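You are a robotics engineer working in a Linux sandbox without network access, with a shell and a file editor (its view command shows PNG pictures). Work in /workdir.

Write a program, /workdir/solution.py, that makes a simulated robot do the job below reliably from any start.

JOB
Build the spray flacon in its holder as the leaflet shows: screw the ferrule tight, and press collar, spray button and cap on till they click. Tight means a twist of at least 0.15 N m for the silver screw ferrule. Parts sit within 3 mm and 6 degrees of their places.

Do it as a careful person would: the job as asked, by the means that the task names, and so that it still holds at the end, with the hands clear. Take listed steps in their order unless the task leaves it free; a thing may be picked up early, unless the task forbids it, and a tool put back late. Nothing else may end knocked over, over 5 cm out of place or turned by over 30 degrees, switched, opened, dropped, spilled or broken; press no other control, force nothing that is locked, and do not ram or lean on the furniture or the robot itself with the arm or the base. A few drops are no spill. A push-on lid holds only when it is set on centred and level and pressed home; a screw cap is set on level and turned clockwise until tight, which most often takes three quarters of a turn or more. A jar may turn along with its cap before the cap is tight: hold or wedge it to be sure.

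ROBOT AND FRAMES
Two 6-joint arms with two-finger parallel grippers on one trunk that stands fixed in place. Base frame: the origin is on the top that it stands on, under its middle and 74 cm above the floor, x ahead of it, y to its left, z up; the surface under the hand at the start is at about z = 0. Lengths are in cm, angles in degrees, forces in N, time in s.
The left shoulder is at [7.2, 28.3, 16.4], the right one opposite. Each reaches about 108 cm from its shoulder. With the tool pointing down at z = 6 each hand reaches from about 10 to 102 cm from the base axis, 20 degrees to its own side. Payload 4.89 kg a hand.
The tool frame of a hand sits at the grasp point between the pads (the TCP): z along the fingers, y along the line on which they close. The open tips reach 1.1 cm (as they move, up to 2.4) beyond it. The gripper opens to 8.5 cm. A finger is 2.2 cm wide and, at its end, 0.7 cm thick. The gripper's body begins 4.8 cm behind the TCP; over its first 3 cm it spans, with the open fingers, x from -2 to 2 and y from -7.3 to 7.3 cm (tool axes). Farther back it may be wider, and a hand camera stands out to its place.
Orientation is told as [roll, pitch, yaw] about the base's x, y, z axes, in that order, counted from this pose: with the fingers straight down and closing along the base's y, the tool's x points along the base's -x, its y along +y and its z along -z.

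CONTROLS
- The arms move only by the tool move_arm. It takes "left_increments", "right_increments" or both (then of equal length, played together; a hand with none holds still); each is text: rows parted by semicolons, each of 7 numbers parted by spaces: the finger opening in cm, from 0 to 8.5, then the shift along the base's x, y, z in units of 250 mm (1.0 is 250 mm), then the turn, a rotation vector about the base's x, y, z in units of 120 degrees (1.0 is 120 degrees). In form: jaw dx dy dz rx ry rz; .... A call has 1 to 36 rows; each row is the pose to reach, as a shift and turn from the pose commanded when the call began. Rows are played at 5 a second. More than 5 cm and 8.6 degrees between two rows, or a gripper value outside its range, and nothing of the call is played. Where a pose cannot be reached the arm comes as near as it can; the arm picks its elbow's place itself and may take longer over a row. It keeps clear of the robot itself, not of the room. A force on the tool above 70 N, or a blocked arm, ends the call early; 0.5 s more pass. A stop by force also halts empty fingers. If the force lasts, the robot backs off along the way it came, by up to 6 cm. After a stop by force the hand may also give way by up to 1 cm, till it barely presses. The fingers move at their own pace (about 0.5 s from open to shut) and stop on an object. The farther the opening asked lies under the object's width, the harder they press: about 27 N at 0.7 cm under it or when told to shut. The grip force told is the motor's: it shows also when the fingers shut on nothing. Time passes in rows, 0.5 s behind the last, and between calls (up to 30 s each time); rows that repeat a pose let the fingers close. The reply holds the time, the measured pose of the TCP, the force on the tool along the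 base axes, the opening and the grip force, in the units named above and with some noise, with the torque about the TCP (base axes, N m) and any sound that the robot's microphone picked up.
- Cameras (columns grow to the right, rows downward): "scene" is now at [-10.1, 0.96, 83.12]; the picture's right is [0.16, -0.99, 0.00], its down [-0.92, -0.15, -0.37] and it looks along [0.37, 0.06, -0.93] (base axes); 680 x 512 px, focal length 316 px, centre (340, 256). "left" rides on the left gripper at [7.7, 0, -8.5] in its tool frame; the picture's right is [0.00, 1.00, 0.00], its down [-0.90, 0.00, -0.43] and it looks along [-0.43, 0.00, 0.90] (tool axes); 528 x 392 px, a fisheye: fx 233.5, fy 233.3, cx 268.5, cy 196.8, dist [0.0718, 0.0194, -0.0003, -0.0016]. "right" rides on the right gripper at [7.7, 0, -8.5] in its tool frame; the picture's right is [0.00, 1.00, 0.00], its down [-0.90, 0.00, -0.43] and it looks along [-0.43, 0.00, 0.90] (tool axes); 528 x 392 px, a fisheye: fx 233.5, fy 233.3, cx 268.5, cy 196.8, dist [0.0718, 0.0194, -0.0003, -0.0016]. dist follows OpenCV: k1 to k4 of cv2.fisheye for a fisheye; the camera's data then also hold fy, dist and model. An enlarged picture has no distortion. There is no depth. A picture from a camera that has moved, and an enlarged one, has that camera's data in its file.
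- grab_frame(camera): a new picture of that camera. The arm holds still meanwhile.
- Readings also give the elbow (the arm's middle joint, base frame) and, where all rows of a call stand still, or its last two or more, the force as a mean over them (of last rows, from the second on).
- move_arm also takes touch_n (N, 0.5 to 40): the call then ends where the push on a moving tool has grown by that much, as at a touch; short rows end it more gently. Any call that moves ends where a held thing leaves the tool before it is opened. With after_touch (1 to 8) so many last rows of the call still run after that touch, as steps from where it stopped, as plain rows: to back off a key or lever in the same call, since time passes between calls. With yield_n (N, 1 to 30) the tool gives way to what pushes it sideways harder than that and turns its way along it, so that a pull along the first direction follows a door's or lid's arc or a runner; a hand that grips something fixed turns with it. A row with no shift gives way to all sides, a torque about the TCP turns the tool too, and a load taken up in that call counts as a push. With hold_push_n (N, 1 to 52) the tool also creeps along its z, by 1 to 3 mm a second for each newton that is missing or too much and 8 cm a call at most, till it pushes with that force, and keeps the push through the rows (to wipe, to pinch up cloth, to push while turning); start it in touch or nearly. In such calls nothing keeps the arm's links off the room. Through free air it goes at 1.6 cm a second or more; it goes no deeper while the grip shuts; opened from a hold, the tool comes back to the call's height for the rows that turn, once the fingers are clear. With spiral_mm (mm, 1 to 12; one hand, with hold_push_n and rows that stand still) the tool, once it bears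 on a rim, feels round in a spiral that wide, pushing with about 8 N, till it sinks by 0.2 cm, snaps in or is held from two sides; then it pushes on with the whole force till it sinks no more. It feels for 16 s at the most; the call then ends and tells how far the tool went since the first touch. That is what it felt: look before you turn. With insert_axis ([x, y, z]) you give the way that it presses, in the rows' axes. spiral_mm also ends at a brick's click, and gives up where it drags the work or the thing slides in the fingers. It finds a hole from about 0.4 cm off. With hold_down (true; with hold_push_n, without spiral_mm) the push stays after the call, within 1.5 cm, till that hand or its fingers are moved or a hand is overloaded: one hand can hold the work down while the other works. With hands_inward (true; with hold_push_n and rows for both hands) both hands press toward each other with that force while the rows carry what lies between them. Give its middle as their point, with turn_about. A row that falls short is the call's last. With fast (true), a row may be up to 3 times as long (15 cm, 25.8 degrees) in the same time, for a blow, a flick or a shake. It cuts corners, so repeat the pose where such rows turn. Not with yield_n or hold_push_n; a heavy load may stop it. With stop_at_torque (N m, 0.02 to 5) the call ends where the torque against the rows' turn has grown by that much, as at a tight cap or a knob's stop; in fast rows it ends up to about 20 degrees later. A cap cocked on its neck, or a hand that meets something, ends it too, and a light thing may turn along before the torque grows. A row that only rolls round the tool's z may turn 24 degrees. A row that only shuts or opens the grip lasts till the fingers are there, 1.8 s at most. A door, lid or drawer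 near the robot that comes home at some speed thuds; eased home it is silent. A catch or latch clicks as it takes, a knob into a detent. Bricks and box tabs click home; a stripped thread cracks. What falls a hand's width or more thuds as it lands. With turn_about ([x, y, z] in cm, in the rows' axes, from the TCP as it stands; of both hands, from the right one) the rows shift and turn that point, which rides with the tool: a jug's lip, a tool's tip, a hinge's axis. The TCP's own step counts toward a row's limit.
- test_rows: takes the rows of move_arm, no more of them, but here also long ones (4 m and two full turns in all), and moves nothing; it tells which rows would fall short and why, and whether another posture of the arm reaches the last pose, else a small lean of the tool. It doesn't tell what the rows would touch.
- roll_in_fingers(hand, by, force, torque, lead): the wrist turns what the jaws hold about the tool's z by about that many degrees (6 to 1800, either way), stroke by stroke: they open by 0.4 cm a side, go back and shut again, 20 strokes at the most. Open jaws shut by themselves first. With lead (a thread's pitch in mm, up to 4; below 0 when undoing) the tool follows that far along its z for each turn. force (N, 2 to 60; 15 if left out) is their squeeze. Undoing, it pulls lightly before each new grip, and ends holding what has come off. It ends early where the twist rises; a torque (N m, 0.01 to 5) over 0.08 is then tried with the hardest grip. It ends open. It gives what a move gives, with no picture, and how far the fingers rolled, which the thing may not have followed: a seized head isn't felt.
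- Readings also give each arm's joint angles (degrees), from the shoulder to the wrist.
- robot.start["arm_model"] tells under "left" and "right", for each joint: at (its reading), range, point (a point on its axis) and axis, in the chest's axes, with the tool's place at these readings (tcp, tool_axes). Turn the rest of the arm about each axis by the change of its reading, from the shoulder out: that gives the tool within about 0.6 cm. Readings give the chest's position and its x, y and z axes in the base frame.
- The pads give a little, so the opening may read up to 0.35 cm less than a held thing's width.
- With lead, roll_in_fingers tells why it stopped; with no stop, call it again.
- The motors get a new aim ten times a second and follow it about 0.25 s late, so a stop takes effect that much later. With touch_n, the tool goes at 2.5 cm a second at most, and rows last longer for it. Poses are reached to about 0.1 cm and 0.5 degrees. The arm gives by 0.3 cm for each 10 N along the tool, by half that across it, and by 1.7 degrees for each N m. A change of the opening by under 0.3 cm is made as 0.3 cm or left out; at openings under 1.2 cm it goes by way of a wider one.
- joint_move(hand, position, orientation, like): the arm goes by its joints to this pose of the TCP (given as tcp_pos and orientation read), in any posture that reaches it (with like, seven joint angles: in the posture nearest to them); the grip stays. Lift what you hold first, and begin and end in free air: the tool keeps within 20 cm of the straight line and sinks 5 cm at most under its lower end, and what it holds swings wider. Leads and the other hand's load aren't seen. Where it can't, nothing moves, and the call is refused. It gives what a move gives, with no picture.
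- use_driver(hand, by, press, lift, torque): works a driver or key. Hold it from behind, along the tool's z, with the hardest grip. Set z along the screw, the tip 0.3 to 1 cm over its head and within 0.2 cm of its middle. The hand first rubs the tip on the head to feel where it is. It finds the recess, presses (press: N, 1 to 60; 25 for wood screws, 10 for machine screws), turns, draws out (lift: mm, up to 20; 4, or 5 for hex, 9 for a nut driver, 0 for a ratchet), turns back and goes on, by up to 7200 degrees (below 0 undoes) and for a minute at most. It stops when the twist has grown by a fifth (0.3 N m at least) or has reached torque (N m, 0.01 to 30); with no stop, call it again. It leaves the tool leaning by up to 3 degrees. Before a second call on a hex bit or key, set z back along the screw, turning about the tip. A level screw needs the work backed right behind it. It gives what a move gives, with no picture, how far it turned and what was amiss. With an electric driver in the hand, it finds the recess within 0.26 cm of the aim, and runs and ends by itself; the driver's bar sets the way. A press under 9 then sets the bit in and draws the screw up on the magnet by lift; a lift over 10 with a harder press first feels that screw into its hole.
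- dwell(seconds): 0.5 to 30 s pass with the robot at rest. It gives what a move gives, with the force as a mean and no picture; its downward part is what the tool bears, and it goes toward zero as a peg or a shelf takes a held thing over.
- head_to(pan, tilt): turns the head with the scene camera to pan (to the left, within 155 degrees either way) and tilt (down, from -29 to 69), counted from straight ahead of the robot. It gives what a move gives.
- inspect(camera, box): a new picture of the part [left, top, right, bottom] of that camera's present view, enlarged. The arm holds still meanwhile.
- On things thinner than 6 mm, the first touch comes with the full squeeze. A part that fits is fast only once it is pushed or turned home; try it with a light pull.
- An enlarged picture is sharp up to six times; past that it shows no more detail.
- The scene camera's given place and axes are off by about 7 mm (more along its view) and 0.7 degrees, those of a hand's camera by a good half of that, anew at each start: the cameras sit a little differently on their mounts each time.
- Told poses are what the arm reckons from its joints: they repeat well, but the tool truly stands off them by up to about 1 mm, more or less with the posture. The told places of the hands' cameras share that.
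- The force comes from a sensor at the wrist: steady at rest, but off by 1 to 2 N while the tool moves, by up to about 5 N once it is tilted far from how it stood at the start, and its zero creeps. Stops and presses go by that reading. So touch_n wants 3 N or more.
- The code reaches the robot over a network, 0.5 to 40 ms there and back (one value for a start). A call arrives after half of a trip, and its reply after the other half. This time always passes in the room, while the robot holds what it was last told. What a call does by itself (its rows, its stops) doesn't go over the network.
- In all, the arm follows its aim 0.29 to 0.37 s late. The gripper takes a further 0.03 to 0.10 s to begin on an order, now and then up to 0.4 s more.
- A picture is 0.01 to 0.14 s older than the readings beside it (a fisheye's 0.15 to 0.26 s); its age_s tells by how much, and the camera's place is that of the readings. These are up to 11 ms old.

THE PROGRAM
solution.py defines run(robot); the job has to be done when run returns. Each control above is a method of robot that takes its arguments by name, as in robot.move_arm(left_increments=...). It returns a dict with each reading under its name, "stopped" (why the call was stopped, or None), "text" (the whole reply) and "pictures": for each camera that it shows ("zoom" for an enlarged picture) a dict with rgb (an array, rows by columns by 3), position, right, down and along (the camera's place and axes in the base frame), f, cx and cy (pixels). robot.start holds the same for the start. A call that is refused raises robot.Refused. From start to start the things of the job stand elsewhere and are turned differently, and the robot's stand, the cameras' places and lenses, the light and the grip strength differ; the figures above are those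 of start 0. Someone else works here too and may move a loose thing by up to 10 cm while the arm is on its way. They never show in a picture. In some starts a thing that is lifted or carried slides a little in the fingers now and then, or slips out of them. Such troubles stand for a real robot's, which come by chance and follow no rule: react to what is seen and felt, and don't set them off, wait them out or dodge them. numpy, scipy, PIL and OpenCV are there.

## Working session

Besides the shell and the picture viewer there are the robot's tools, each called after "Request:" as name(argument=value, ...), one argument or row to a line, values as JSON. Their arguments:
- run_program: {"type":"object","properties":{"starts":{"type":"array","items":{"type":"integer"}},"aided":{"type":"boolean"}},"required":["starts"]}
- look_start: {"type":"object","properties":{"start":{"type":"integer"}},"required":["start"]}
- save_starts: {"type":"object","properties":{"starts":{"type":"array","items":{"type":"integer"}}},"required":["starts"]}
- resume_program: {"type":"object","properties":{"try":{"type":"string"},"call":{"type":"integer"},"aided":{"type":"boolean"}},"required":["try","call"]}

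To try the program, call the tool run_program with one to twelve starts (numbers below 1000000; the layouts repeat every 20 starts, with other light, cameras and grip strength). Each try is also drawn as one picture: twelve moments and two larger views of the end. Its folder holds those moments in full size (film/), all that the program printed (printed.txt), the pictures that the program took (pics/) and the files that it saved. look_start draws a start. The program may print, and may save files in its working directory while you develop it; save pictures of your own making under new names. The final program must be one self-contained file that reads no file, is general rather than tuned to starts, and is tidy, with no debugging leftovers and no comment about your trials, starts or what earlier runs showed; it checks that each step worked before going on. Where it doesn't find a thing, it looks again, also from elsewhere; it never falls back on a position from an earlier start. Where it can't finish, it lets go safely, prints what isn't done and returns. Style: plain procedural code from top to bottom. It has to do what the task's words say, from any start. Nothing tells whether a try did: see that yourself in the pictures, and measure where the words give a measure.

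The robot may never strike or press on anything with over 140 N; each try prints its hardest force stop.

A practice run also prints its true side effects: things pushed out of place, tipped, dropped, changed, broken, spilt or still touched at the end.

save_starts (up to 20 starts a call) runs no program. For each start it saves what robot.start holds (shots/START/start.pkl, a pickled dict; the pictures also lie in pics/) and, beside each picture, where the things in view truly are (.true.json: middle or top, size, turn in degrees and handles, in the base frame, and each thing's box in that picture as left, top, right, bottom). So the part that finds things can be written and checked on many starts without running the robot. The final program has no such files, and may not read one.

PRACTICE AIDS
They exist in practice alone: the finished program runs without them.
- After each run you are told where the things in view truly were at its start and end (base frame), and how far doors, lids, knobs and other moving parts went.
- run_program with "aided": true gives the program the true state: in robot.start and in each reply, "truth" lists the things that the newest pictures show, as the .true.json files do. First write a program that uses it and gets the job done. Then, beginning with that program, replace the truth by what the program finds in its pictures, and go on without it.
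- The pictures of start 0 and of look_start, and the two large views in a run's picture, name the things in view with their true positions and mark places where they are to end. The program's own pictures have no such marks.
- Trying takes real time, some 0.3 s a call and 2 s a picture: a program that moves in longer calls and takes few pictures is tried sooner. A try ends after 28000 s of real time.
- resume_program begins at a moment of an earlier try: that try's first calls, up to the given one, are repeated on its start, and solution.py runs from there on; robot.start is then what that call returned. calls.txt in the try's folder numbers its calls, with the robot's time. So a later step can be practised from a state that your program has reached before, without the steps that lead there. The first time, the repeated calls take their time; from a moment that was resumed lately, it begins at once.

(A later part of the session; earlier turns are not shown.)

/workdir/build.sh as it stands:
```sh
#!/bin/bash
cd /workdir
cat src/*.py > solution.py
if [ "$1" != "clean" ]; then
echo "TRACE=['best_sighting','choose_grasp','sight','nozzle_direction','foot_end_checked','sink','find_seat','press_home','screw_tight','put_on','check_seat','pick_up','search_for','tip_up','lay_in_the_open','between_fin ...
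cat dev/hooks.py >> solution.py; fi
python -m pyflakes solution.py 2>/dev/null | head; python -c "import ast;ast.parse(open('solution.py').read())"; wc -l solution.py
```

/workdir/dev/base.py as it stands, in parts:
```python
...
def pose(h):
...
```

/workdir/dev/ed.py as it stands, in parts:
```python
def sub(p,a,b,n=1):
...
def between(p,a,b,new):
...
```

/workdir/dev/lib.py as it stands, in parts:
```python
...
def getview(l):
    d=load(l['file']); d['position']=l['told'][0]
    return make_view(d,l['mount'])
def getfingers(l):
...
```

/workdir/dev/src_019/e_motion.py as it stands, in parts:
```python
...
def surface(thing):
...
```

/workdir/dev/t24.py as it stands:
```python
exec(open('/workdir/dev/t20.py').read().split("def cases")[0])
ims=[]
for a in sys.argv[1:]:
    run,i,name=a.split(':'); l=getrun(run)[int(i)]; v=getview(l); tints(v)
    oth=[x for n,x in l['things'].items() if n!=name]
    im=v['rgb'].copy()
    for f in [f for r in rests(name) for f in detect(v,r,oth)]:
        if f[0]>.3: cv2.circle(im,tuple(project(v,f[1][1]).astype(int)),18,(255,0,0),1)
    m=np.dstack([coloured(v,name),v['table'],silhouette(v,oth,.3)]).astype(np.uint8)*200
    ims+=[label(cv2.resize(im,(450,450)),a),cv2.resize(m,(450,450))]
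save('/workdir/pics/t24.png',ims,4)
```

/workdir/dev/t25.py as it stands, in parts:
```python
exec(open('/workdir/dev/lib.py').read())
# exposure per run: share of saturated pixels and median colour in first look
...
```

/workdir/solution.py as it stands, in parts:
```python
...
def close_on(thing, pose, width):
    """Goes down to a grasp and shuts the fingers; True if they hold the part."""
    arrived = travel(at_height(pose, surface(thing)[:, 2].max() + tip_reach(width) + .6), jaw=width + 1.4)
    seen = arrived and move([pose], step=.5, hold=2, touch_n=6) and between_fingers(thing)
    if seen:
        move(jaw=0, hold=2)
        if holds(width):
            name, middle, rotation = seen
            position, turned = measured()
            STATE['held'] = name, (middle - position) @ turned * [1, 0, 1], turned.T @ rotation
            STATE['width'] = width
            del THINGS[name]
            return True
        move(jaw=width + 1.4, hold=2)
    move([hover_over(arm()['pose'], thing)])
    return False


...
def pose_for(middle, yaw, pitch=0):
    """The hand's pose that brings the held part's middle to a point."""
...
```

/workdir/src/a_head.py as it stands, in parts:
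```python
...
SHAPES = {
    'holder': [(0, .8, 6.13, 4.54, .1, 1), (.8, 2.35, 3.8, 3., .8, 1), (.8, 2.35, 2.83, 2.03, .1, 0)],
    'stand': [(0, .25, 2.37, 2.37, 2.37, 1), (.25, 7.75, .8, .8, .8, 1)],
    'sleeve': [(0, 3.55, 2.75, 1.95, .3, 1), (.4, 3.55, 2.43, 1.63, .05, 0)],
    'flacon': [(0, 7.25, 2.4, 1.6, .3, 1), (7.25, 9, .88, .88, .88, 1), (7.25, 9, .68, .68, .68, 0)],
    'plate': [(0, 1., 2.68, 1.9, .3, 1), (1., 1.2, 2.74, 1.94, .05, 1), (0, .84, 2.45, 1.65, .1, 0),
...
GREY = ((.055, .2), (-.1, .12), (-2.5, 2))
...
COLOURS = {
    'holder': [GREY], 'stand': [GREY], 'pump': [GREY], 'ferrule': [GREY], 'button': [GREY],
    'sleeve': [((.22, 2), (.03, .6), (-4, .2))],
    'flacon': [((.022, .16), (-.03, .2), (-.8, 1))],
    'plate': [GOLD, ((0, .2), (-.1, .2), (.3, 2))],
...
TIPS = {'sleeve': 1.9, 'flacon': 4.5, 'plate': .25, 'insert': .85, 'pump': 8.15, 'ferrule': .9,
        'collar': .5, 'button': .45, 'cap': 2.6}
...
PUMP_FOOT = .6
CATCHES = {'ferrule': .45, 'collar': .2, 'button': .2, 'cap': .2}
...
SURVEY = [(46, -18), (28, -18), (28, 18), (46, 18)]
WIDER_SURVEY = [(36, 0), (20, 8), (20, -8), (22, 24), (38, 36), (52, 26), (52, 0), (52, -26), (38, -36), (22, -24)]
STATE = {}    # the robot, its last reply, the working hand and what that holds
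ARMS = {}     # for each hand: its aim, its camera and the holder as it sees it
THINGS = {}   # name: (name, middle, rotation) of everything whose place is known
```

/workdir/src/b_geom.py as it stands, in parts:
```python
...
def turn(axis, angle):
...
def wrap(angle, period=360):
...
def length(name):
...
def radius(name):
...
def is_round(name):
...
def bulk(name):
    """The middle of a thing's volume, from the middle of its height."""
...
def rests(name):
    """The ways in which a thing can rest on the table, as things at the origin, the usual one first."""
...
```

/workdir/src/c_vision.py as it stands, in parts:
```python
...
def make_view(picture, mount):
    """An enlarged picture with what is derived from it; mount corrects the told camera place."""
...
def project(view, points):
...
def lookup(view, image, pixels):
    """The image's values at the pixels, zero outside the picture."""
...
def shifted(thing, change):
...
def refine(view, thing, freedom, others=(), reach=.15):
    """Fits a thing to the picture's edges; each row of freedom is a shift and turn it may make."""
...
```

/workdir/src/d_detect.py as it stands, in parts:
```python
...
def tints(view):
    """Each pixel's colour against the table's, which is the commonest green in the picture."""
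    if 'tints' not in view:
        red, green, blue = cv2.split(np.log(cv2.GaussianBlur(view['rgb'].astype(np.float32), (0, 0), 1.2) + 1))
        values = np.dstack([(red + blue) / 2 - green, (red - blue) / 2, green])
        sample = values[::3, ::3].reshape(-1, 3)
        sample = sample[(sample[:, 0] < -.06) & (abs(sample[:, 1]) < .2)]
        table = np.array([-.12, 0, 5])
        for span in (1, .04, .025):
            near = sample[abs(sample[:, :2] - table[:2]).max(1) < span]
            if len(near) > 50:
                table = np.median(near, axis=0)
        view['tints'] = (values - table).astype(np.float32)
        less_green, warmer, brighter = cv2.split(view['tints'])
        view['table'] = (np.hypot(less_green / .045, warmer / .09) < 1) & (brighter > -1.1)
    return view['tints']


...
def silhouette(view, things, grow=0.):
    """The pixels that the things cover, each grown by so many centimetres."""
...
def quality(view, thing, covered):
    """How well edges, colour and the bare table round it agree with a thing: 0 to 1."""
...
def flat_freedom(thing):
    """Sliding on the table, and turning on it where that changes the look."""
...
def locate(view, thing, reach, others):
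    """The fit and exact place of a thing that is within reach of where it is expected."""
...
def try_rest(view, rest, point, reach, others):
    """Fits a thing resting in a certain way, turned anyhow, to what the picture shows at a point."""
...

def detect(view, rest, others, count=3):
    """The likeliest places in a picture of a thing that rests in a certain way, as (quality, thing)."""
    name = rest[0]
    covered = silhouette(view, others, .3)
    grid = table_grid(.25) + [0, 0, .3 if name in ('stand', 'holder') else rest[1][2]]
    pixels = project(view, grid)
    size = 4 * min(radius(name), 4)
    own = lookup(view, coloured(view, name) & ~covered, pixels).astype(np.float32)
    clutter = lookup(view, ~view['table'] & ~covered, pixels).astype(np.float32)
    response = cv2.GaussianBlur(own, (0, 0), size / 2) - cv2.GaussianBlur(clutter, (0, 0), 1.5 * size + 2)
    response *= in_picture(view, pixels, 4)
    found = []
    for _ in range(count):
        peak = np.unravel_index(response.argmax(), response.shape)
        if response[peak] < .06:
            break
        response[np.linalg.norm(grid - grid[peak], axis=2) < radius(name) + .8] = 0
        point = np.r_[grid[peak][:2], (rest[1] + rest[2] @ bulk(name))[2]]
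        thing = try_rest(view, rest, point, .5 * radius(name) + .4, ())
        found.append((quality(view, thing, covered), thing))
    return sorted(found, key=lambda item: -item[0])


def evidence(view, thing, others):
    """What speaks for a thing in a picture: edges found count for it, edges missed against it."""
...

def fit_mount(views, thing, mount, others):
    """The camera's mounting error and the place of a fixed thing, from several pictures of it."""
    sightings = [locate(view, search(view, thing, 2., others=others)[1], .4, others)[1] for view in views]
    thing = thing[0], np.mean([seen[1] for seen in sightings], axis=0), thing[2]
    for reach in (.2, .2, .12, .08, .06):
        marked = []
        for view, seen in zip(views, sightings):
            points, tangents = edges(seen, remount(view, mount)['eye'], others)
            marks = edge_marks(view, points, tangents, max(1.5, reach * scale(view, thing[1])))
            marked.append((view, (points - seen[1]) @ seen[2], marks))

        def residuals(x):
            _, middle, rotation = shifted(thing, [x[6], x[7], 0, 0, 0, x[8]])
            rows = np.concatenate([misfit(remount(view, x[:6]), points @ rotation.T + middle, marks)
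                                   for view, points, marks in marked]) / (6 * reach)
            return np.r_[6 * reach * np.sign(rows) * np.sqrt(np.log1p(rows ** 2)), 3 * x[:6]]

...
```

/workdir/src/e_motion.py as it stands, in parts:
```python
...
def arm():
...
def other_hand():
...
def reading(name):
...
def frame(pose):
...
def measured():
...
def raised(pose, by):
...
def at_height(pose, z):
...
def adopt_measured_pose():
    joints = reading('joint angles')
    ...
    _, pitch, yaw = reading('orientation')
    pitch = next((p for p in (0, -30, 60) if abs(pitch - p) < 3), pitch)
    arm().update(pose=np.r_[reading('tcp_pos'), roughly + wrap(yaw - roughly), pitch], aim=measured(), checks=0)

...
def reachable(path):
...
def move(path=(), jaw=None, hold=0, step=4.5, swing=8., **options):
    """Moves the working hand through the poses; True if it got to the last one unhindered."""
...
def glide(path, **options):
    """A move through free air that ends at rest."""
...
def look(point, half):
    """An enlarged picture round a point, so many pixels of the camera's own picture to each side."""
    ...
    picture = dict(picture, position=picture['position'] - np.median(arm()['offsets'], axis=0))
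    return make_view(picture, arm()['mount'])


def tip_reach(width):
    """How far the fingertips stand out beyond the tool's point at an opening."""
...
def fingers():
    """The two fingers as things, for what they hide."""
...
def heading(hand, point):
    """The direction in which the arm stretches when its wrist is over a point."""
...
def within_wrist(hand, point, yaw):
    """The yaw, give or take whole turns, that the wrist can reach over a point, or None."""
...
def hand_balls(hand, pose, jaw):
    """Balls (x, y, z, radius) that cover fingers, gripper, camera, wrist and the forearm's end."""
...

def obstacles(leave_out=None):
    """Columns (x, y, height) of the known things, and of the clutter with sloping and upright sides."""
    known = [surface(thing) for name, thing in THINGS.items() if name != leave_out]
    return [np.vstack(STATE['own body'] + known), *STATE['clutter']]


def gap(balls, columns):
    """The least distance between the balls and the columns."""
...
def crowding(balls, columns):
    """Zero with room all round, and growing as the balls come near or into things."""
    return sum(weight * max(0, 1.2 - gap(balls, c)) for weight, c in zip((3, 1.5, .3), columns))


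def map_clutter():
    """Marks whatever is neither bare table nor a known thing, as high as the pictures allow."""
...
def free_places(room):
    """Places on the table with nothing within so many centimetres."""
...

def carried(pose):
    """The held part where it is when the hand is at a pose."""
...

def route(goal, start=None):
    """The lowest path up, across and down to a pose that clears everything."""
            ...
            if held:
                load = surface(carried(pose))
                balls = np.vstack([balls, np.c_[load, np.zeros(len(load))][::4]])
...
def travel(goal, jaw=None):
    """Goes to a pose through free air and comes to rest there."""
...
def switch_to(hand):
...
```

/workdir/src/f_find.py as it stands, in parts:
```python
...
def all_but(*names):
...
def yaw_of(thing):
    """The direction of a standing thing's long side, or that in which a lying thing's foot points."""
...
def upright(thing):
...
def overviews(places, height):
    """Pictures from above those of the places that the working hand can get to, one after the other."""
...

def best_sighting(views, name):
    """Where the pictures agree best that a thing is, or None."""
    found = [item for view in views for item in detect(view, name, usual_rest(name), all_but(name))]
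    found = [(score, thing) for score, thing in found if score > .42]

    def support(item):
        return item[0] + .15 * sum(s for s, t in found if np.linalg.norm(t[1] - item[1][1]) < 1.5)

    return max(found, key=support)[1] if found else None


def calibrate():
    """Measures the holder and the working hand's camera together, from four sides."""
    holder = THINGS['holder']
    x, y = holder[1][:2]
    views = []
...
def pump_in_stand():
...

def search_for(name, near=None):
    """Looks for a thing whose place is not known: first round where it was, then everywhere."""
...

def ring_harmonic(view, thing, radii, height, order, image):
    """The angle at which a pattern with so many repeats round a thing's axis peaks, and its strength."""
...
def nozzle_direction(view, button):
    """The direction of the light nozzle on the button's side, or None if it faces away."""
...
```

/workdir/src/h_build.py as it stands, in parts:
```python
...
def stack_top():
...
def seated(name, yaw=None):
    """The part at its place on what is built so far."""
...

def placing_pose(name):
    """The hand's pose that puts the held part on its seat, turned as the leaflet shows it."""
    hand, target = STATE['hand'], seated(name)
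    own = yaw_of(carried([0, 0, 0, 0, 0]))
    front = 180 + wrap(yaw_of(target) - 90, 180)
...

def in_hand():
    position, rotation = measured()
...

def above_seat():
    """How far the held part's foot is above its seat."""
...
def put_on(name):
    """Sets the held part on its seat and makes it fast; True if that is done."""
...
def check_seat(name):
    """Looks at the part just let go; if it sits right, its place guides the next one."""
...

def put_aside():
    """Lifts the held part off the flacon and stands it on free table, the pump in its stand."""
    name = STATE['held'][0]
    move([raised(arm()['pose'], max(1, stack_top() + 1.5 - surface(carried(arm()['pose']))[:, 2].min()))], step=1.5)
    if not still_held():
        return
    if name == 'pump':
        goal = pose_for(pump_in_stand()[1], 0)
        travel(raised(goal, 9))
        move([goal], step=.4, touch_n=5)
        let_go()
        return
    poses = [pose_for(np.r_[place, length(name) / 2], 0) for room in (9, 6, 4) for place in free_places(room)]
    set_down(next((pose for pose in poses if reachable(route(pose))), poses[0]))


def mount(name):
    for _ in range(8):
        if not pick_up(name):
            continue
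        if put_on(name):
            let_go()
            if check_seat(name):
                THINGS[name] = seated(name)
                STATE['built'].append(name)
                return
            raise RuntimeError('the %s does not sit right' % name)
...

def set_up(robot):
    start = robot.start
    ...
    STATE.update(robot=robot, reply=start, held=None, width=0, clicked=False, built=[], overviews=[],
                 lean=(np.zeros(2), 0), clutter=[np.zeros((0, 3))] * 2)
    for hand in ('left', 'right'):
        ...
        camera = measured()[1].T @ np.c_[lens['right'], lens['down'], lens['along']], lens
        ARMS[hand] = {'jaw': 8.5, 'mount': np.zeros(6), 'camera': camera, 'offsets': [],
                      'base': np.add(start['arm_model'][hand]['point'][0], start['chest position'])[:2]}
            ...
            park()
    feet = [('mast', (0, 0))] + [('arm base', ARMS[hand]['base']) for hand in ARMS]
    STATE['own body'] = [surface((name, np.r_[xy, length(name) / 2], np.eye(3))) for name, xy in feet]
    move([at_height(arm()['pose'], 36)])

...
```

View /workdir/pics/t8.png

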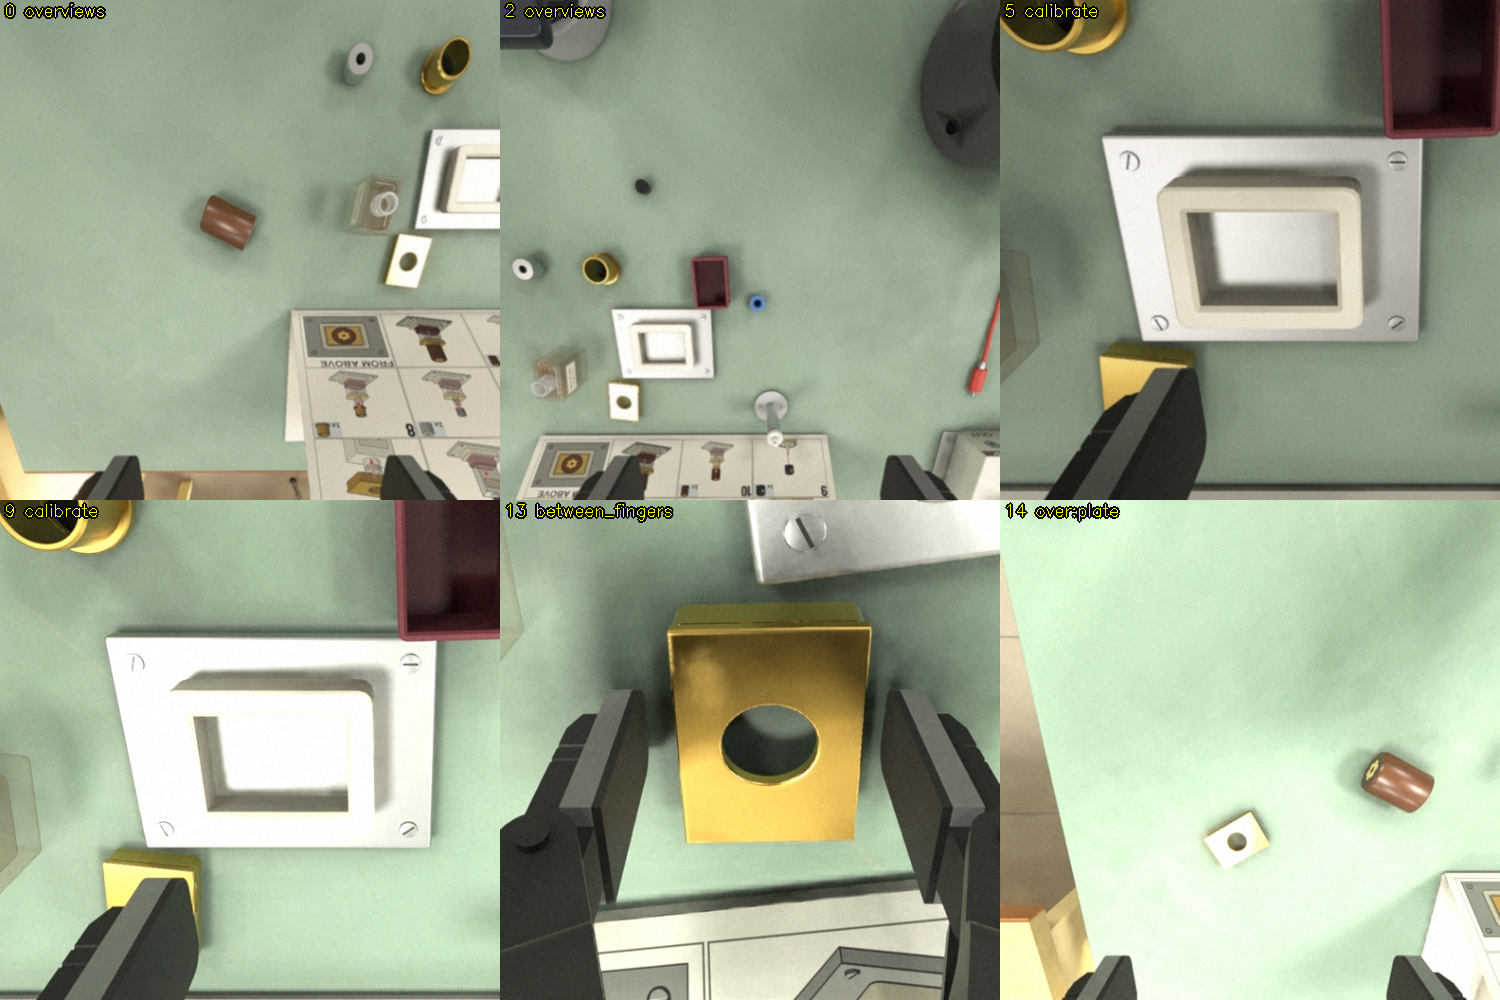

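```bash
cd /workdir && cp -r src dev/src_021 && cat > /tmp/e1.py <<'E'
exec(open('dev/ed.py').read())
sub('src/a_head.py',"""'ferrule': [GREY], 'button': [GREY],
""","""'ferrule': [GREY],
    'button': [(*GREY[:2], (-3, -.35))],
""")
sub('src/d_detect.py',"""        view['tints'] = (values - table).astype(np.float32)
""","""        view['tints'] = (values - table).astype(np.float32)
        # In glare the table's green is cut off, and a shiny thing turns white.
        view['tints'][(green > np.log(236)) & (green - np.maximum(red, blue) > .03), 0] = 0
        view['tints'][np.minimum(red, green) > np.log(245), 2] += .3
""")
sub('src/d_detect.py',"def detect(view, rest, others, count=3):","def detect(view, rest, others):")
sub('src/d_detect.py',"for _ in range(count):","for _ in range(4):")
sub('src/d_detect.py',"""def fit_mount(""",'''def likeliest_rest(view, thing, others):
    """A part that may have fallen over, resting in the way that the picture bears out best."""
    name, middle, rotation = thing
    point = middle + rotation @ bulk(name)
    fits = [try_rest(view, rest, point, max(.5 * radius(name) + .3, .2 * length(name)), others) for rest in rests(name)]
    fits += [locate(view, (name, middle, turn('z', 180) @ rotation), .4, others)[1]
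             for _, middle, rotation in fits if abs(rotation[2, 2]) < .9]
    return max(fits, key=lambda fit: evidence(view, fit, others))


def fit_mount(''')
sub('src/e_motion.py',"""    pitch = next((p for p in (0, -30, 60) if abs(pitch - p) < 3), pitch)
""","""    pitch = next((p for p in (0, arm()['pose'][4]) if abs(pitch - p) < 3), pitch)
""")
sub('src/e_motion.py',"""    return make_view(picture, arm()['mount'])
""","""    return dict(make_view(picture, arm()['mount']), robot=fingers() + STATE['own body'])
""")
sub('src/e_motion.py',"""    known = [surface(thing) for name, thing in THINGS.items() if name != leave_out]
    return [np.vstack(STATE['own body'] + known), *STATE['clutter']]
""","""    return [np.vstack([surface(thing) for thing in STATE['own body'] + all_but(leave_out)]), *STATE['clutter']]
""")
sub('src/e_motion.py',"""    return sum(weight * max(0, 1.2 - gap(balls, c)) for weight, c in zip((3, 1.5, .3), columns))
""","""    over_table = min(z - r for _, _, z, r in balls if r > 1.5)
    gaps = [over_table + .7] + [gap(balls, c) for c in columns]
    return sum(weight * max(0, 1.2 - room) for weight, room in zip((3, 3, 1.5, .3), gaps))
""")
between('src/e_motion.py',"def carried(pose):","def route(",'''def carried(pose, held):
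    """A part, given in the hand's axes, where it is when the hand is at a pose."""
    name, middle, rotation = held
    position, turned = frame(pose)
    return name, position + turned @ middle, turned @ rotation


''')
sub('src/e_motion.py',"surface(carried(pose))","surface(carried(pose, held))")
between('src/f_find.py',"def best_sighting(","def calibrate(",'''def best_sighting(views, name):
    """Where the pictures agree best that a thing is, or None; places where it was missed count less."""
    ways, least = (rests(name), .33) if STATE['upset'] else (rests(name)[:1], .42)
    found = [item for view in views for rest in ways for item in detect(view, rest, all_but(name) + view['robot'])]
    found = [(score - .1 * sum(np.linalg.norm(thing[1] - place) < 1.5 for place in STATE['missed']), thing)
             for score, thing in found]
    found = [(score, thing) for score, thing in found if score > least]

    def support(item):
        return item[0] + .15 * sum(s for s, t in found if np.linalg.norm(t[1] - item[1][1]) < 1.5)

    return max(found, key=support)[1] if found else None


''')
between('src/f_find.py',"def search_for(","def ring_harmonic(",'''def perch(name, point):
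    """The part on its seat or in its stand, if a point is above that; else None."""
    places = [shifted(seated(name), [0, 0, CATCHES.get(name, 0), 0, 0, 0])] + [pump_in_stand()] * (name == 'pump')
    return next((thing for thing in places if np.linalg.norm(thing[1][:2] - point[:2]) < 1.5), None)


def search_for(name):
    """Looks for a thing whose place is not known: first under the hand, then everywhere with both hands."""
    THINGS.pop(name, None)
    here = arm()['pose'][:2]
    places = [here] + sorted(SURVEY + WIDER_SURVEY, key=lambda place: np.linalg.norm(place - here))
    for hand in (STATE['hand'], other_hand()):
        switch_to(hand)
        for count, view in enumerate(overviews(places, 28)):
            STATE['upset'] |= count > 3
            thing = best_sighting([view], name)
            if thing is not None:
                THINGS[name] = thing
                map_clutter()
                return
    raise RuntimeError('the %s is not to be found' % name)


def sight(view, name):
    """A part's exact place in a close picture: where it is expected, or elsewhere in it, or None."""
    thing = THINGS[name]
    if name == 'pump' and np.linalg.norm(thing[1][:2] - THINGS['stand'][1][:2]) < 1.5:
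        THINGS['stand'] = locate(view, THINGS['stand'], 1., all_but('stand', name))[1]
    others = all_but(name) + view['robot']
    if perch(name, thing[1]):
        lifts = np.arange(0, 2.1, .4) if STATE['upset'] else [0]
        fits = [locate(view, shifted(perch(name, thing[1]), [0, 0, lift, 0, 0, 0]), .5, others) for lift in lifts]
        score, thing = max(fits, key=lambda fit: fit[0] - .03 * fit[1][1][2])
        return thing if score > .35 else None
    thing = likeliest_rest(view, thing, others) if STATE['upset'] else locate(view, thing, .8, others)[1]
    if quality(view, thing, silhouette(view, others, .3)) > (.2 if STATE['upset'] else .42):
        return thing
    return best_sighting([view], name)


''')
E
cat dev/ed.py; python /tmp/e1.py; grep -h "refine sight.*pump" runs/0{19,20}*/trace.txt | head -20
```

```text
def sub(p,a,b,n=1):
    p='/workdir/'+p; s=open(p).read(); assert s.count(a)>=1,(p,a); open(p,'w').write(s.replace(a,b) if n==0 else s.replace(a,b,n))
def between(p,a,b,new):
    p='/workdir/'+p; s=open(p).read(); i=s.index(a); j=s.index(b,i) if b else len(s); open(p,'w').write(s[:i]+new+s[j:])
 178.5    refine sight 0.69 pump@[36.98 10.52  5.75] y0.0 t0.0 d [-0.06 -0.12  0.  ]
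 150.9    refine sight 0.73 pump@[36.85 20.45  5.75] y0.0 t0.0 d [-0.03 -0.01  0.  ]
 149.9    refine sight 0.17 pump@[37.12 10.3   5.75] y0.0 t0.0 d [ 0.03 -0.01  0.  ]
 156.2    refine sight 0.59 pump@[36.99 10.42  5.75] y0.0 t0.0 d [-0.08  0.08  0.  ]
 176.6    refine sight 0.18 pump@[47.23 10.29  5.75] y0.0 t0.0 d [ 0.03 -0.04  0.  ]
 183.2    refine sight 0.20 pump@[47.18 10.33  5.75] y0.0 t0.0 d [-0.   -0.04  0.  ]
 189.7    refine sight 0.23 pump@[47.16 10.35  5.75] y0.0 t0.0 d [ 0.   -0.04  0.  ]
 196.3    refine sight 0.18 pump@[47.15 10.36  5.75] y0.0 t0.0 d [-0.02 -0.02  0.  ]
 157.0    refine sight 0.25 pump@[47.11 15.47  5.75] y0.0 t0.0 d [ 0.02 -0.03  0.  ]
 163.5    refine sight 0.28 pump@[47.08 15.47  5.75] y0.0 t0.0 d [-0.02 -0.02  0.  ]
 169.9    refine sight 0.20 pump@[47.12 15.49  5.75] y0.0 t0.0 d [ 0.02 -0.02  0.  ]
 176.4    refine sight 0.21 pump@[47.09 15.5   5.75] y0.0 t0.0 d [ 0.   -0.03  0.  ]
 182.8    refine sight 0.25 pump@[47.12 15.46  5.75] y0.0 t0.0 d [ 0.01 -0.04  0.  ]
 189.2    refine sight 0.28 pump@[47.07 15.44  5.75] y0.0 t0.0 d [ 0.   -0.03  0.  ]
 195.7    refine sight 0.23 pump@[47.11 15.45  5.75] y0.0 t0.0 d [ 0.02 -0.06  0.  ]
 202.1    refine sight 0.26 pump@[47.07 15.46  5.75] y0.0 t0.0 d [-0.02 -0.03  0.  ]
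 196.7    refine sight 0.62 pump@[46.89 25.47  5.75] y0.0 t0.0 d [-0.03  0.    0.  ]
 162.2    refine sight 0.61 pump@[32.02  5.38  5.75] y0.0 t0.0 d [-0.01  0.02  0.  ]
 160.9    refine sight 0.52 pump@[46.94 15.36  5.75] y0.0 t0.0 d [0.   0.01 0.  ]
 204.3    refine sight 0.63 pump@[46.97 25.52  5.75] y0.0 t0.0 d [ 0.02 -0.04  0.  ]
```

```bash
cd /workdir && cat > src/g_pick.py <<'E'


# ---------------------------------------------------------------- picking up

def pad_prism(name):
    """The prism of a part on which the pads bear."""
    return max((p for p in SHAPES[name] if p[5] and p[1] > TIPS[name] + .1), key=lambda p: p[2])


def ways_across(thing):
    """The yaws at which the fingers close squarely on a part, as (yaw, width between the pads, cost)."""
    name, _, rotation = thing
    prism = pad_prism(name) if upright(thing) else max(SHAPES[name], key=lambda p: p[2])
    if is_round(name):
        yaws = range(0, 360, 15) if abs(rotation[2, 2]) > .95 else yaw_of(thing) + np.array([0, 180])
        return [(yaw, 2 * prism[2], 0) for yaw in yaws]
    return [(np.degrees(np.arctan2(-x, y)) + half, 2 * prism[2 + axis], .8 * (axis == 0))
            for axis, (x, y, z) in enumerate(rotation.T[:2]) if abs(z) < .5 for half in (0, 180)]


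def grasp_pose(thing, yaw, width, pitch=0, after=0):
    """The hand's pose on a part; its fingers also stay off the table if it sets it down at the pitch after."""
    name, middle, rotation = thing
    axes = frame([0, 0, 0, yaw, pitch])[1]
    if upright(thing) and not pitch:
        tips = middle + [0, 0, TIPS[name] - length(name) / 2]
    else:
        low, high = pad_prism(name)[:2]
        tips = middle + (.35 * low + .65 * high - length(name) / 2) * rotation[:, 2] + 1.2 * axes[:, 2]
        for up in (axes @ frame([0, 0, 0, yaw, p])[1][2] for p in (after, pitch)):
            lowest = tips @ up - 1.15 * abs(axes[:, 0] @ up)
            tips = tips + up * max(0, (surface(thing) @ up).min() + .25 - lowest)
    return np.r_[tips - tip_reach(width) * axes[:, 2], yaw, pitch]


def rated(hand, pose, width, columns):
    """A pose as (cost, pose), with a yaw that the wrist allows; it costs by crowding and by the arm's stretch."""
    position, axes = frame(pose)
    wrist = position - 24 * axes[:, 2]
    yaw = within_wrist(hand, wrist, pose[3])
    if yaw is None:
        return np.inf, pose
    pose = np.r_[position, yaw, pose[4]]
    stretch = abs(np.linalg.norm(wrist[:2] - ARMS[hand]['base']) - 52)
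    awkward = max(0, stretch - 18) / 20 + 2 * (stretch > 30)
    return crowding(hand_balls(hand, pose, width + 1.4), columns) + awkward, pose


def grasps(hand, thing, columns, tipping=False):
    """The ways to take a part as (cost, pose, width, pitch to set it down at), the best first.

    Tipping ones take it aslant, so that it can be set down up to a quarter turn nearer to upright.
    """
    options = []
    for yaw, width, cost in ways_across(thing):
        x, _, z = thing[2][:, 2] @ turn('z', yaw)
        lean = np.degrees(np.arctan2(x, z))
        if tipping:
            pitches = [(15 + tip / 2, 15 - tip / 2, 0) for tip in ([lean] if abs(lean) < 135 else [-90, 90])]
        else:
            pitches = [(pitch, pitch, 3 * (pitch != 0)) for pitch in (0, -25, 30, 50)]
        for pitch, after, extra in pitches:
            strain, pose = rated(hand, grasp_pose(thing, yaw, width, pitch, after), width, columns)
            options.append((cost + extra + strain + abs(pose[3] - ARMS[hand]['pose'][3]) / 1000, pose, width, after))
    return sorted((option for option in options if option[0] < np.inf), key=lambda option: option[0])


def hover_over(pose, thing):
    return at_height(pose, max(pose[2] + 3, surface(thing)[:, 2].max() + 5.5))


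def choose_grasp(thing, final_turn=None):
    """The best grasp that an arm can reach; final_turn is a turn that the part must get on its way.

    The other arm takes over where it does clearly better.
    """
    columns = obstacles(thing[0])
    options = []
    for hand in ARMS:
        for cost, pose, width, _ in grasps(hand, thing, columns):
            if final_turn is not None:
                cost += abs(wrap(pose[3] + final_turn)) / 300
                cost += 9 * (abs(wrap(pose[3] + final_turn - heading(hand, THINGS['holder'][1]))) > 155)
            options.append((cost + .7 * (hand != STATE['hand']), hand, pose, width))
    options.sort(key=lambda option: option[0])
    for low, high in options[0][0] + np.array([(0, 1), (1, 3), (3, 6)]):
        band = [option for option in options if low <= option[0] < high]
        for hand in dict.fromkeys(option[1] for option in band):
            switch_to(hand)
            for _, _, pose, width in (option for option in band if option[1] == hand):
                if reachable(route(hover_over(pose, thing)) + [pose]):
                    return pose, width
    raise RuntimeError('the %s is out of reach' % thing[0])


def approach(name):
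    """Brings a hand over a part and measures the part from there; returns the grasp's pose and width."""
    STATE['missed'] = []
    for _ in range(10):
        if name not in THINGS:
            search_for(name)
        expected = THINGS[name]
        pose, width = choose_grasp(expected)
        travel(hover_over(pose, expected), jaw=width + 1.4)
        thing = sight(look(expected[1], 110), name)
        if thing is None:
            STATE['missed'].append(THINGS.pop(name)[1])
            continue
        THINGS[name] = thing
        turned = 0 if is_round(name) and abs(thing[2][2, 2]) > .95 else wrap(yaw_of(thing) - yaw_of(expected), 180)
        same_rest = abs(thing[2][2] - expected[2][2]).max() < .3
        if same_rest and np.linalg.norm(thing[1] - expected[1]) < 1.2 and abs(turned) < 12:
            return grasp_pose(thing, pose[3] + turned, width, pose[4], pose[4]), width
    raise RuntimeError('the %s cannot be made out' % name)


def holds(width, slack=.4):
    return abs(reading('grip_width') - width) < slack and reading('grip_force') > 8


def close_look(thing):
    return look(thing[1], int(np.clip(20 * max(radius(thing[0]), length(thing[0]) / 2) + 25, 44, 120)))


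def between_fingers(thing):
    """The part as a picture shows it between the open fingers, or None if it is not there."""
    score, seen = locate(close_look(thing), thing, .3, all_but(thing[0]) + fingers())
    return seen if score > .3 and np.linalg.norm(seen[1] - thing[1]) < .4 else None


def close_on(thing, pose, width, roughly=False):
    """Goes down to a grasp and shuts the fingers; True if they hold the part.

    A part that has fallen is taken roughly: its look and its width need not be just as reckoned.
    """
    above = max(pose[2], surface(thing)[:, 2].max() + tip_reach(width)) + .6 + roughly
    arrived = travel(at_height(pose, above), jaw=width + 1.4)
    seen = arrived and move([pose], step=.5, hold=2, touch_n=6) and (between_fingers(thing) or roughly and thing)
    if seen:
        move(jaw=0, hold=2)
        if holds(width, .6 * width if roughly else .4):
            name, middle, rotation = seen
            position, turned = measured()
            STATE['held'] = name, (middle - position) @ turned * [1, 0, 1], turned.T @ rotation
            STATE['width'] = float(reading('grip_width')) if roughly else width
            del THINGS[name]
            return True
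        move(jaw=width + 1.4, hold=2)
    move([hover_over(arm()['pose'], thing)])
    return False


def in_hand():
    position, rotation = measured()
    name, middle, turned = STATE['held']
    return name, position + rotation @ middle, rotation @ turned


def still_held():
    """False if the part has left the fingers; it may then have dropped onto its seat or into its stand."""
    if STATE['held'] and not holds(STATE['width']):
        name, middle, _ = in_hand()
        print('The %s has slipped out of the fingers.' % name)
        STATE.update(held=None, upset=True)
        if perch(name, middle):
            THINGS[name] = perch(name, middle)
    return STATE['held'] is not None


def let_go():
    """Opens the fingers where the part stands and lifts them clear of it."""
    thing = THINGS[STATE['held'][0]] = in_hand()
    STATE['held'] = None
    move(jaw=STATE['width'] + 1.4, hold=2)
    glide([at_height(arm()['pose'], max(arm()['pose'][2], surface(thing)[:, 2].max()) + 4.5)])


# ---------------------------------------------------------------- setting down and standing up

def settings(hand, held, start, width, pitch, columns):
    """The poses that set a part down at a pitch on free table, the upright pump in its stand; the best first."""
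    name = held[0]
    tilt = carried([0, 0, 0, 0, pitch], held)[2][2, 2]
    if name == 'pump' and tilt > .95:
        places = [np.r_[THINGS['stand'][1][:2], PUMP_FOOT]]
        columns = obstacles('stand', name)
    else:
        places = [np.r_[place, 0] for place in free_places(6) or free_places(4)
                  if np.linalg.norm(place - start[:2]) > 3]
    options = []
    for yaw in range(0, 360, 30):
        thing = carried([0, 0, 0, yaw, pitch], held)
        foot = np.r_[thing[1][:2], surface(thing)[:, 2].min()]
        for place in places:
            cost, pose = rated(hand, np.r_[place - foot, yaw, pitch], width, columns)
            if cost < .6 and abs(tilt) < .7 and pitch == start[4]:
                cost += min([1] + [option[0] for option in grasps(hand, carried(pose, held), columns, True)]) / 2
            options.append((cost + np.linalg.norm((pose - start) * [1, 1, 0, .3, 0]) / 200, pose))
    return [pose for cost, pose in sorted(options, key=lambda option: option[0]) if cost < 1.2]


def set_down(pose):
    """Lowers the held part till it is borne, and lets go."""
    name = STATE['held'][0]
    if travel(raised(pose, 9 if name == 'pump' else 1.5)) and still_held():
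        move([raised(pose, -1)], step=.3, touch_n=4)
        if still_held():
            let_go()
            THINGS[name] = shifted(THINGS[name], [0, 0, -surface(THINGS[name])[:, 2].min(), 0, 0, 0])
            THINGS[name] = perch(name, THINGS[name][1]) or THINGS[name]


def relocate(hand, thing, options):
    """Takes a part in the first of the ways that has room to set it down again; False if none has."""
    name, middle, rotation = thing
    columns = obstacles(name)
    for _, grasp, width, pitch in options:
        position, axes = frame(grasp)
        ends = settings(hand, (name, (middle - position) @ axes, axes.T @ rotation), grasp, width, pitch, columns)
        if not ends:
            continue
        switch_to(hand)
        way_in = route(hover_over(grasp, thing)) + [grasp]
        if not reachable(way_in):
            continue
        end = next((end for end in ends[:20] if reachable(way_in + route(end, raised(grasp, 4)))), None)
        if end is None:
            continue
        if close_on(thing, grasp, width, STATE['upset']):
            move([raised(grasp, 4)], step=2)
            if still_held():
                set_down(end)
        return True
    return False


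def foot_end_checked(thing):
    """The lying cap, turned end for end if the end that faces the camera is not the one assumed."""
    name, middle, rotation = thing
    pose = arm()['pose']
    travel(pose - np.r_[turn('z', pose[3]) @ [4, 0, 0], 0, 0])
    view = look(middle, 70)
    facing = np.sign((view['eye'] - middle) @ rotation[:, 2])
    face = [[r * np.cos(a), r * np.sin(a), facing * length(name) / 2] for r in (.2, .5, .8) for a in range(25)]
    open_end = np.median(lookup(view, tints(view)[..., 2], project(view, face @ rotation.T + middle))) < -1.15
    if open_end == (facing > 0):
        thing = name, middle, turn('z', 180) @ rotation
    return refine(view, thing, flat_freedom(thing), all_but(name))[1]


def leaning(thing):
    """Whether a part that may have fallen is so near to another thing that it may rest against it."""
    balls = np.pad(surface(thing), ((0, 0), (0, 1)))
    return STATE['upset'] and not perch(thing[0], thing[1]) and gap(balls, obstacles(thing[0])[0]) < .6


def rearrange(name, pose, width):
    """Tips a part towards upright; where there is no room for that, carries it into the open as it is."""
    thing = THINGS[name]
    if not upright(thing) and not leaning(thing):
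        if name == 'cap' and abs(thing[2][2, 2]) < .7:
            thing = THINGS[name] = foot_end_checked(thing)
        for hand in (STATE['hand'], other_hand()):
            if relocate(hand, thing, [way for way in grasps(hand, thing, obstacles(name), True)[:4] if way[0] < .8]):
                return
        pose, width = choose_grasp(thing)
    if not relocate(STATE['hand'], thing, [(0, pose, width, pose[4])]):
        raise RuntimeError('there is no room to set the %s down' % name)


def find_mark(name):
    """Sets the standing button's or cap's rotation by its nozzle or its flower."""
    start = arm()['pose']
    for turned in (0, 120, -120, 60, -60, 180):
        if turned:
            yaw = within_wrist(STATE['hand'], start, start[3] + turned)
            pose = np.r_[start[:3], yaw or 0, 0]
            while crowding(hand_balls(STATE['hand'], pose, arm()['jaw']), obstacles(name)) > 1 and pose[2] < 20:
                pose = raised(pose, 3)
            if yaw is None or not reachable(route(pose)):
                continue
            travel(pose)
        view = look(THINGS[name][1], 44)
        thing = locate(view, (name, THINGS[name][1], np.eye(3)), .3, all_but(name))[1]
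        if name == 'cap':
            angle = ring_harmonic(view, thing, (.6, .75, .9), length(name), 6, view['root'][..., 1])[0]
        else:
            angle = nozzle_direction(view, thing)
        if angle is not None:
            THINGS[name] = name, THINGS[name][1], turn('z', angle)
            return True
    return False


def pick_up(name):
    """Takes a part from above, upright; False if this go did not end with it in the fingers."""
    pose, width = approach(name)
    ready = upright(THINGS[name]) and not leaning(THINGS[name])
    if ready and not pose[4] and name in ('button', 'cap'):
        if not find_mark(name):
            STATE['upset'] = True
            return False
        if name == 'button':
            pose, width = choose_grasp(THINGS[name], 180 - yaw_of(THINGS[name]))
    if pose[4] or not ready:
        rearrange(name, pose, width)
        return False
    if not close_on(THINGS[name], pose, width):
        return False
    move([raised(pose, 9 if name == 'pump' else 1.5)], step=2)
    return still_held()
E
cat > /tmp/e2.py <<'E'
exec(open('dev/ed.py').read())
sub('src/e_motion.py',"def obstacles(leave_out=None):","def obstacles(*leave_out):")
sub('src/e_motion.py',"all_but(leave_out)","all_but(*leave_out)")
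sub('src/h_build.py',"own = yaw_of(carried([0, 0, 0, 0, 0]))","own = yaw_of(carried([0, 0, 0, 0, 0], STATE['held']))")
between('src/h_build.py',"def in_hand():","def above_seat","")
sub('src/h_build.py',"def placing_pose(name):",'''def pose_for(middle, yaw):
    """The hand's pose that brings the held part's middle to a point."""
    return np.r_[middle - carried([0, 0, 0, yaw, 0], STATE['held'])[1], yaw, 0]


def placing_pose(name):''')
between('src/h_build.py',"def put_aside():","def set_up(",'''def put_aside():
    """Lifts the held part off the flacon and stands it on free table, the pump in its stand."""
    STATE['upset'] = True
    move([raised(arm()['pose'], max(1, stack_top() + 1.5 - surface(in_hand())[:, 2].min()))], step=1.5)
    if still_held():
        start = arm()['pose']
        ends = settings(STATE['hand'], STATE['held'], start, STATE['width'], start[4], obstacles())
        set_down(next((end for end in ends[:30] if reachable(route(end))), STATE['taken at']))


def mount(name):
    """Picks a part up and puts it on, again and again till it sits."""
    for _ in range(12):
        if pick_up(name) and put_on(name):
            let_go()
            if check_seat(name) or name in CATCHES:
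                THINGS[name] = seated(name)
                STATE['built'].append(name)
                return
            STATE['upset'] = True
        elif still_held():
            put_aside()
    raise RuntimeError('the %s does not go on' % name)


''')
sub('src/g_pick.py',"            del THINGS[name]\n","            STATE['taken at'] = pose\n            del THINGS[name]\n")
sub('src/h_build.py',"lean=(np.zeros(2), 0), clutter=[np.zeros((0, 3))] * 2)","lean=(np.zeros(2), 0), clutter=[np.zeros((0, 3))] * 2, upset=False, missed=[])")
sub('src/h_build.py',"{'jaw': 8.5, 'mount'","{'jaw': 8.5, 'pose': np.zeros(5), 'mount'")
sub('src/h_build.py',"""    feet = [('mast', (0, 0))] + [('arm base', ARMS[hand]['base']) for hand in ARMS]
    STATE['own body'] = [surface((name, np.r_[xy, length(name) / 2], np.eye(3))) for name, xy in feet]
""","""    feet = [('mast', (0, 0))] + [('arm base', ARMS[hand]['base']) for hand in ARMS]
    STATE['own body'] = [(name, np.r_[xy, length(name) / 2], np.eye(3)) for name, xy in feet]
""")
sub('build.sh',"'tip_up','lay_in_the_open'","'relocate','leaning','likeliest_rest','find_mark'")
sub('dev/lib.py',"    return make_view(d,l['mount'])","    return dict(make_view(d,l['mount']),robot=getfingers(l)+[(n,np.r_[xy,length(n)/2],np.eye(3)) for n,xy in (('mast',(0,0)),('arm base',(6,42)),('arm base',(6,-42)))])")
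sub('dev/t23.py',"if n!=name]","if n!=name]+v['robot']")
sub('dev/t24.py',"if n!=name]","if n!=name]+v['robot']")
E
python /tmp/e2.py; ./build.sh; nproc; time python dev/t23.py
```

```text
1516 solution.py
2
sleeve 60:17 0: 0.93 t180 e0.1 false 0.11 2s | 66:19 180: 0.85 t180 e0.0 2s | 67:18 0: 0.87 t180 e0.2 false 0.44 2s | 68:19 90: 0.83 t90 e0.1 false 0.11 2s | 70:18 166: 0.60 t180 e0.4 false 0.01 1s | 72:18 180: 0.91 t180 e0.2 false 0.15 2s
flacon 60:45 90: none false 0.54 2s | 66:46 0: 0.67 t0 e0.1 false 0.24 3s | 67:46 0: 0.64 t0 e0.1 false 0.22 2s | 68:45 0: 0.65 t0 e0.2 false 0.35 2s | 70:45 90: 0.38 t90 e1.3 false 0.16 2s | 72:43 0: 0.60 t0 e0.0 false 0.33 3s
plate 60:14 0: none false 0.14 3s | 66:14 0: 0.93 t0 e0.1 false 0.00 3s | 67:14 0: 0.93 t0 e0.1 false 0.17 3s | 68:14 0: 0.93 t0 e0.0 false 0.12 2s | 70:14 0: 0.92 t0 e0.0 false 0.03 2s | 72:14 0: 0.90 t0 e0.1 false 0.41 3s
insert 60:32 69: 0.71 t69 e0.1 1s | 66:33 0: 0.89 t0 e0.1 1s | 67:31 0: 0.87 t0 e0.1 false 0.01 1s | 68:34 180: 0.60 t0 e0.2 false 0.19 1s | 70:31 0: 0.91 t0 e0.0 1s | 72:31 180: 0.73 t0 e0.2 1s
pump 60:50 85: 0.46 t85 e0.0 false 0.16 3s | 66:51 85: 0.48 t85 e0.0 false 0.22 3s | 67:51 85: 0.48 t85 e0.1 false 0.20 3s | 68:49 85: 0.48 t85 e0.0 false 0.20 3s | 70:50 85: 0.51 t85 e0.1 false 0.00 3s | 72:48 85: 0.52 t85 e0.2 false 0.03 3s
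ferrule 60:27 0: 0.74 t0 e0.1 false 0.22 2s | 66:29 90: 0.44 t90 e0.8 false 0.26 2s | 67:27 180: 0.77 t180 e0.0 false 0.13 2s | 68:29 90: 0.58 t90 e0.4 false 0.27 2s | 70:26 90: 0.52 t90 e0.5 false 0.37 2s | 72:27 180: 0.65 t0 e0.2 false 0.19 1s
collar 60:22 97: 0.51 t97 e0.0 1s | 66:24 0: 0.81 t0 e0.1 1s | 67:23 97: 0.56 t97 e0.0 false 0.02 2s | 68:23 0: 0.82 t0 e0.1 false 0.04 2s | 70:22 0: 0.80 t0 e0.0 1s | 72:23 0: 0.80 t0 e0.1 1s
button 60:36 90: 0.61 t90 e0.1 false 0.26 1s | 66:38 90: 0.64 t0 e0.3 false 0.46 1s | 67:36 90: 0.53 t0 e0.2 false 0.00 1s | 68:37 90: 0.48 t0 e0.2 false 0.00 1s | 70:36 0: 0.90 t0 e0.0 false 0.04 1s | 72:36 90: 0.69 t90 e0.1 false 0.25 1s
cap 60:40 90: 0.63 t90 e0.1 2s | 66:41 90: 0.78 t90 e0.1 false 0.09 2s | 67:41 90: 0.48 t90 e0.3 false 0.19 2s | 68:41 90: 0.59 t90 e0.1 false 0.16 2s | 70:41 90: 0.66 t90 e0.1 false 0.32 2s | 72:39 89: 0.42 t90 e0.2 false 0.32 2s
real	0m53.527s
user	1m37.915s
sys	0m1.064s
```

```bash
cd /workdir && python dev/t24.py 021_start60:14:plate 021_start60:45:flacon 021_start67:18:sleeve 021_start72:14:plate
```

```text
(no output)
```

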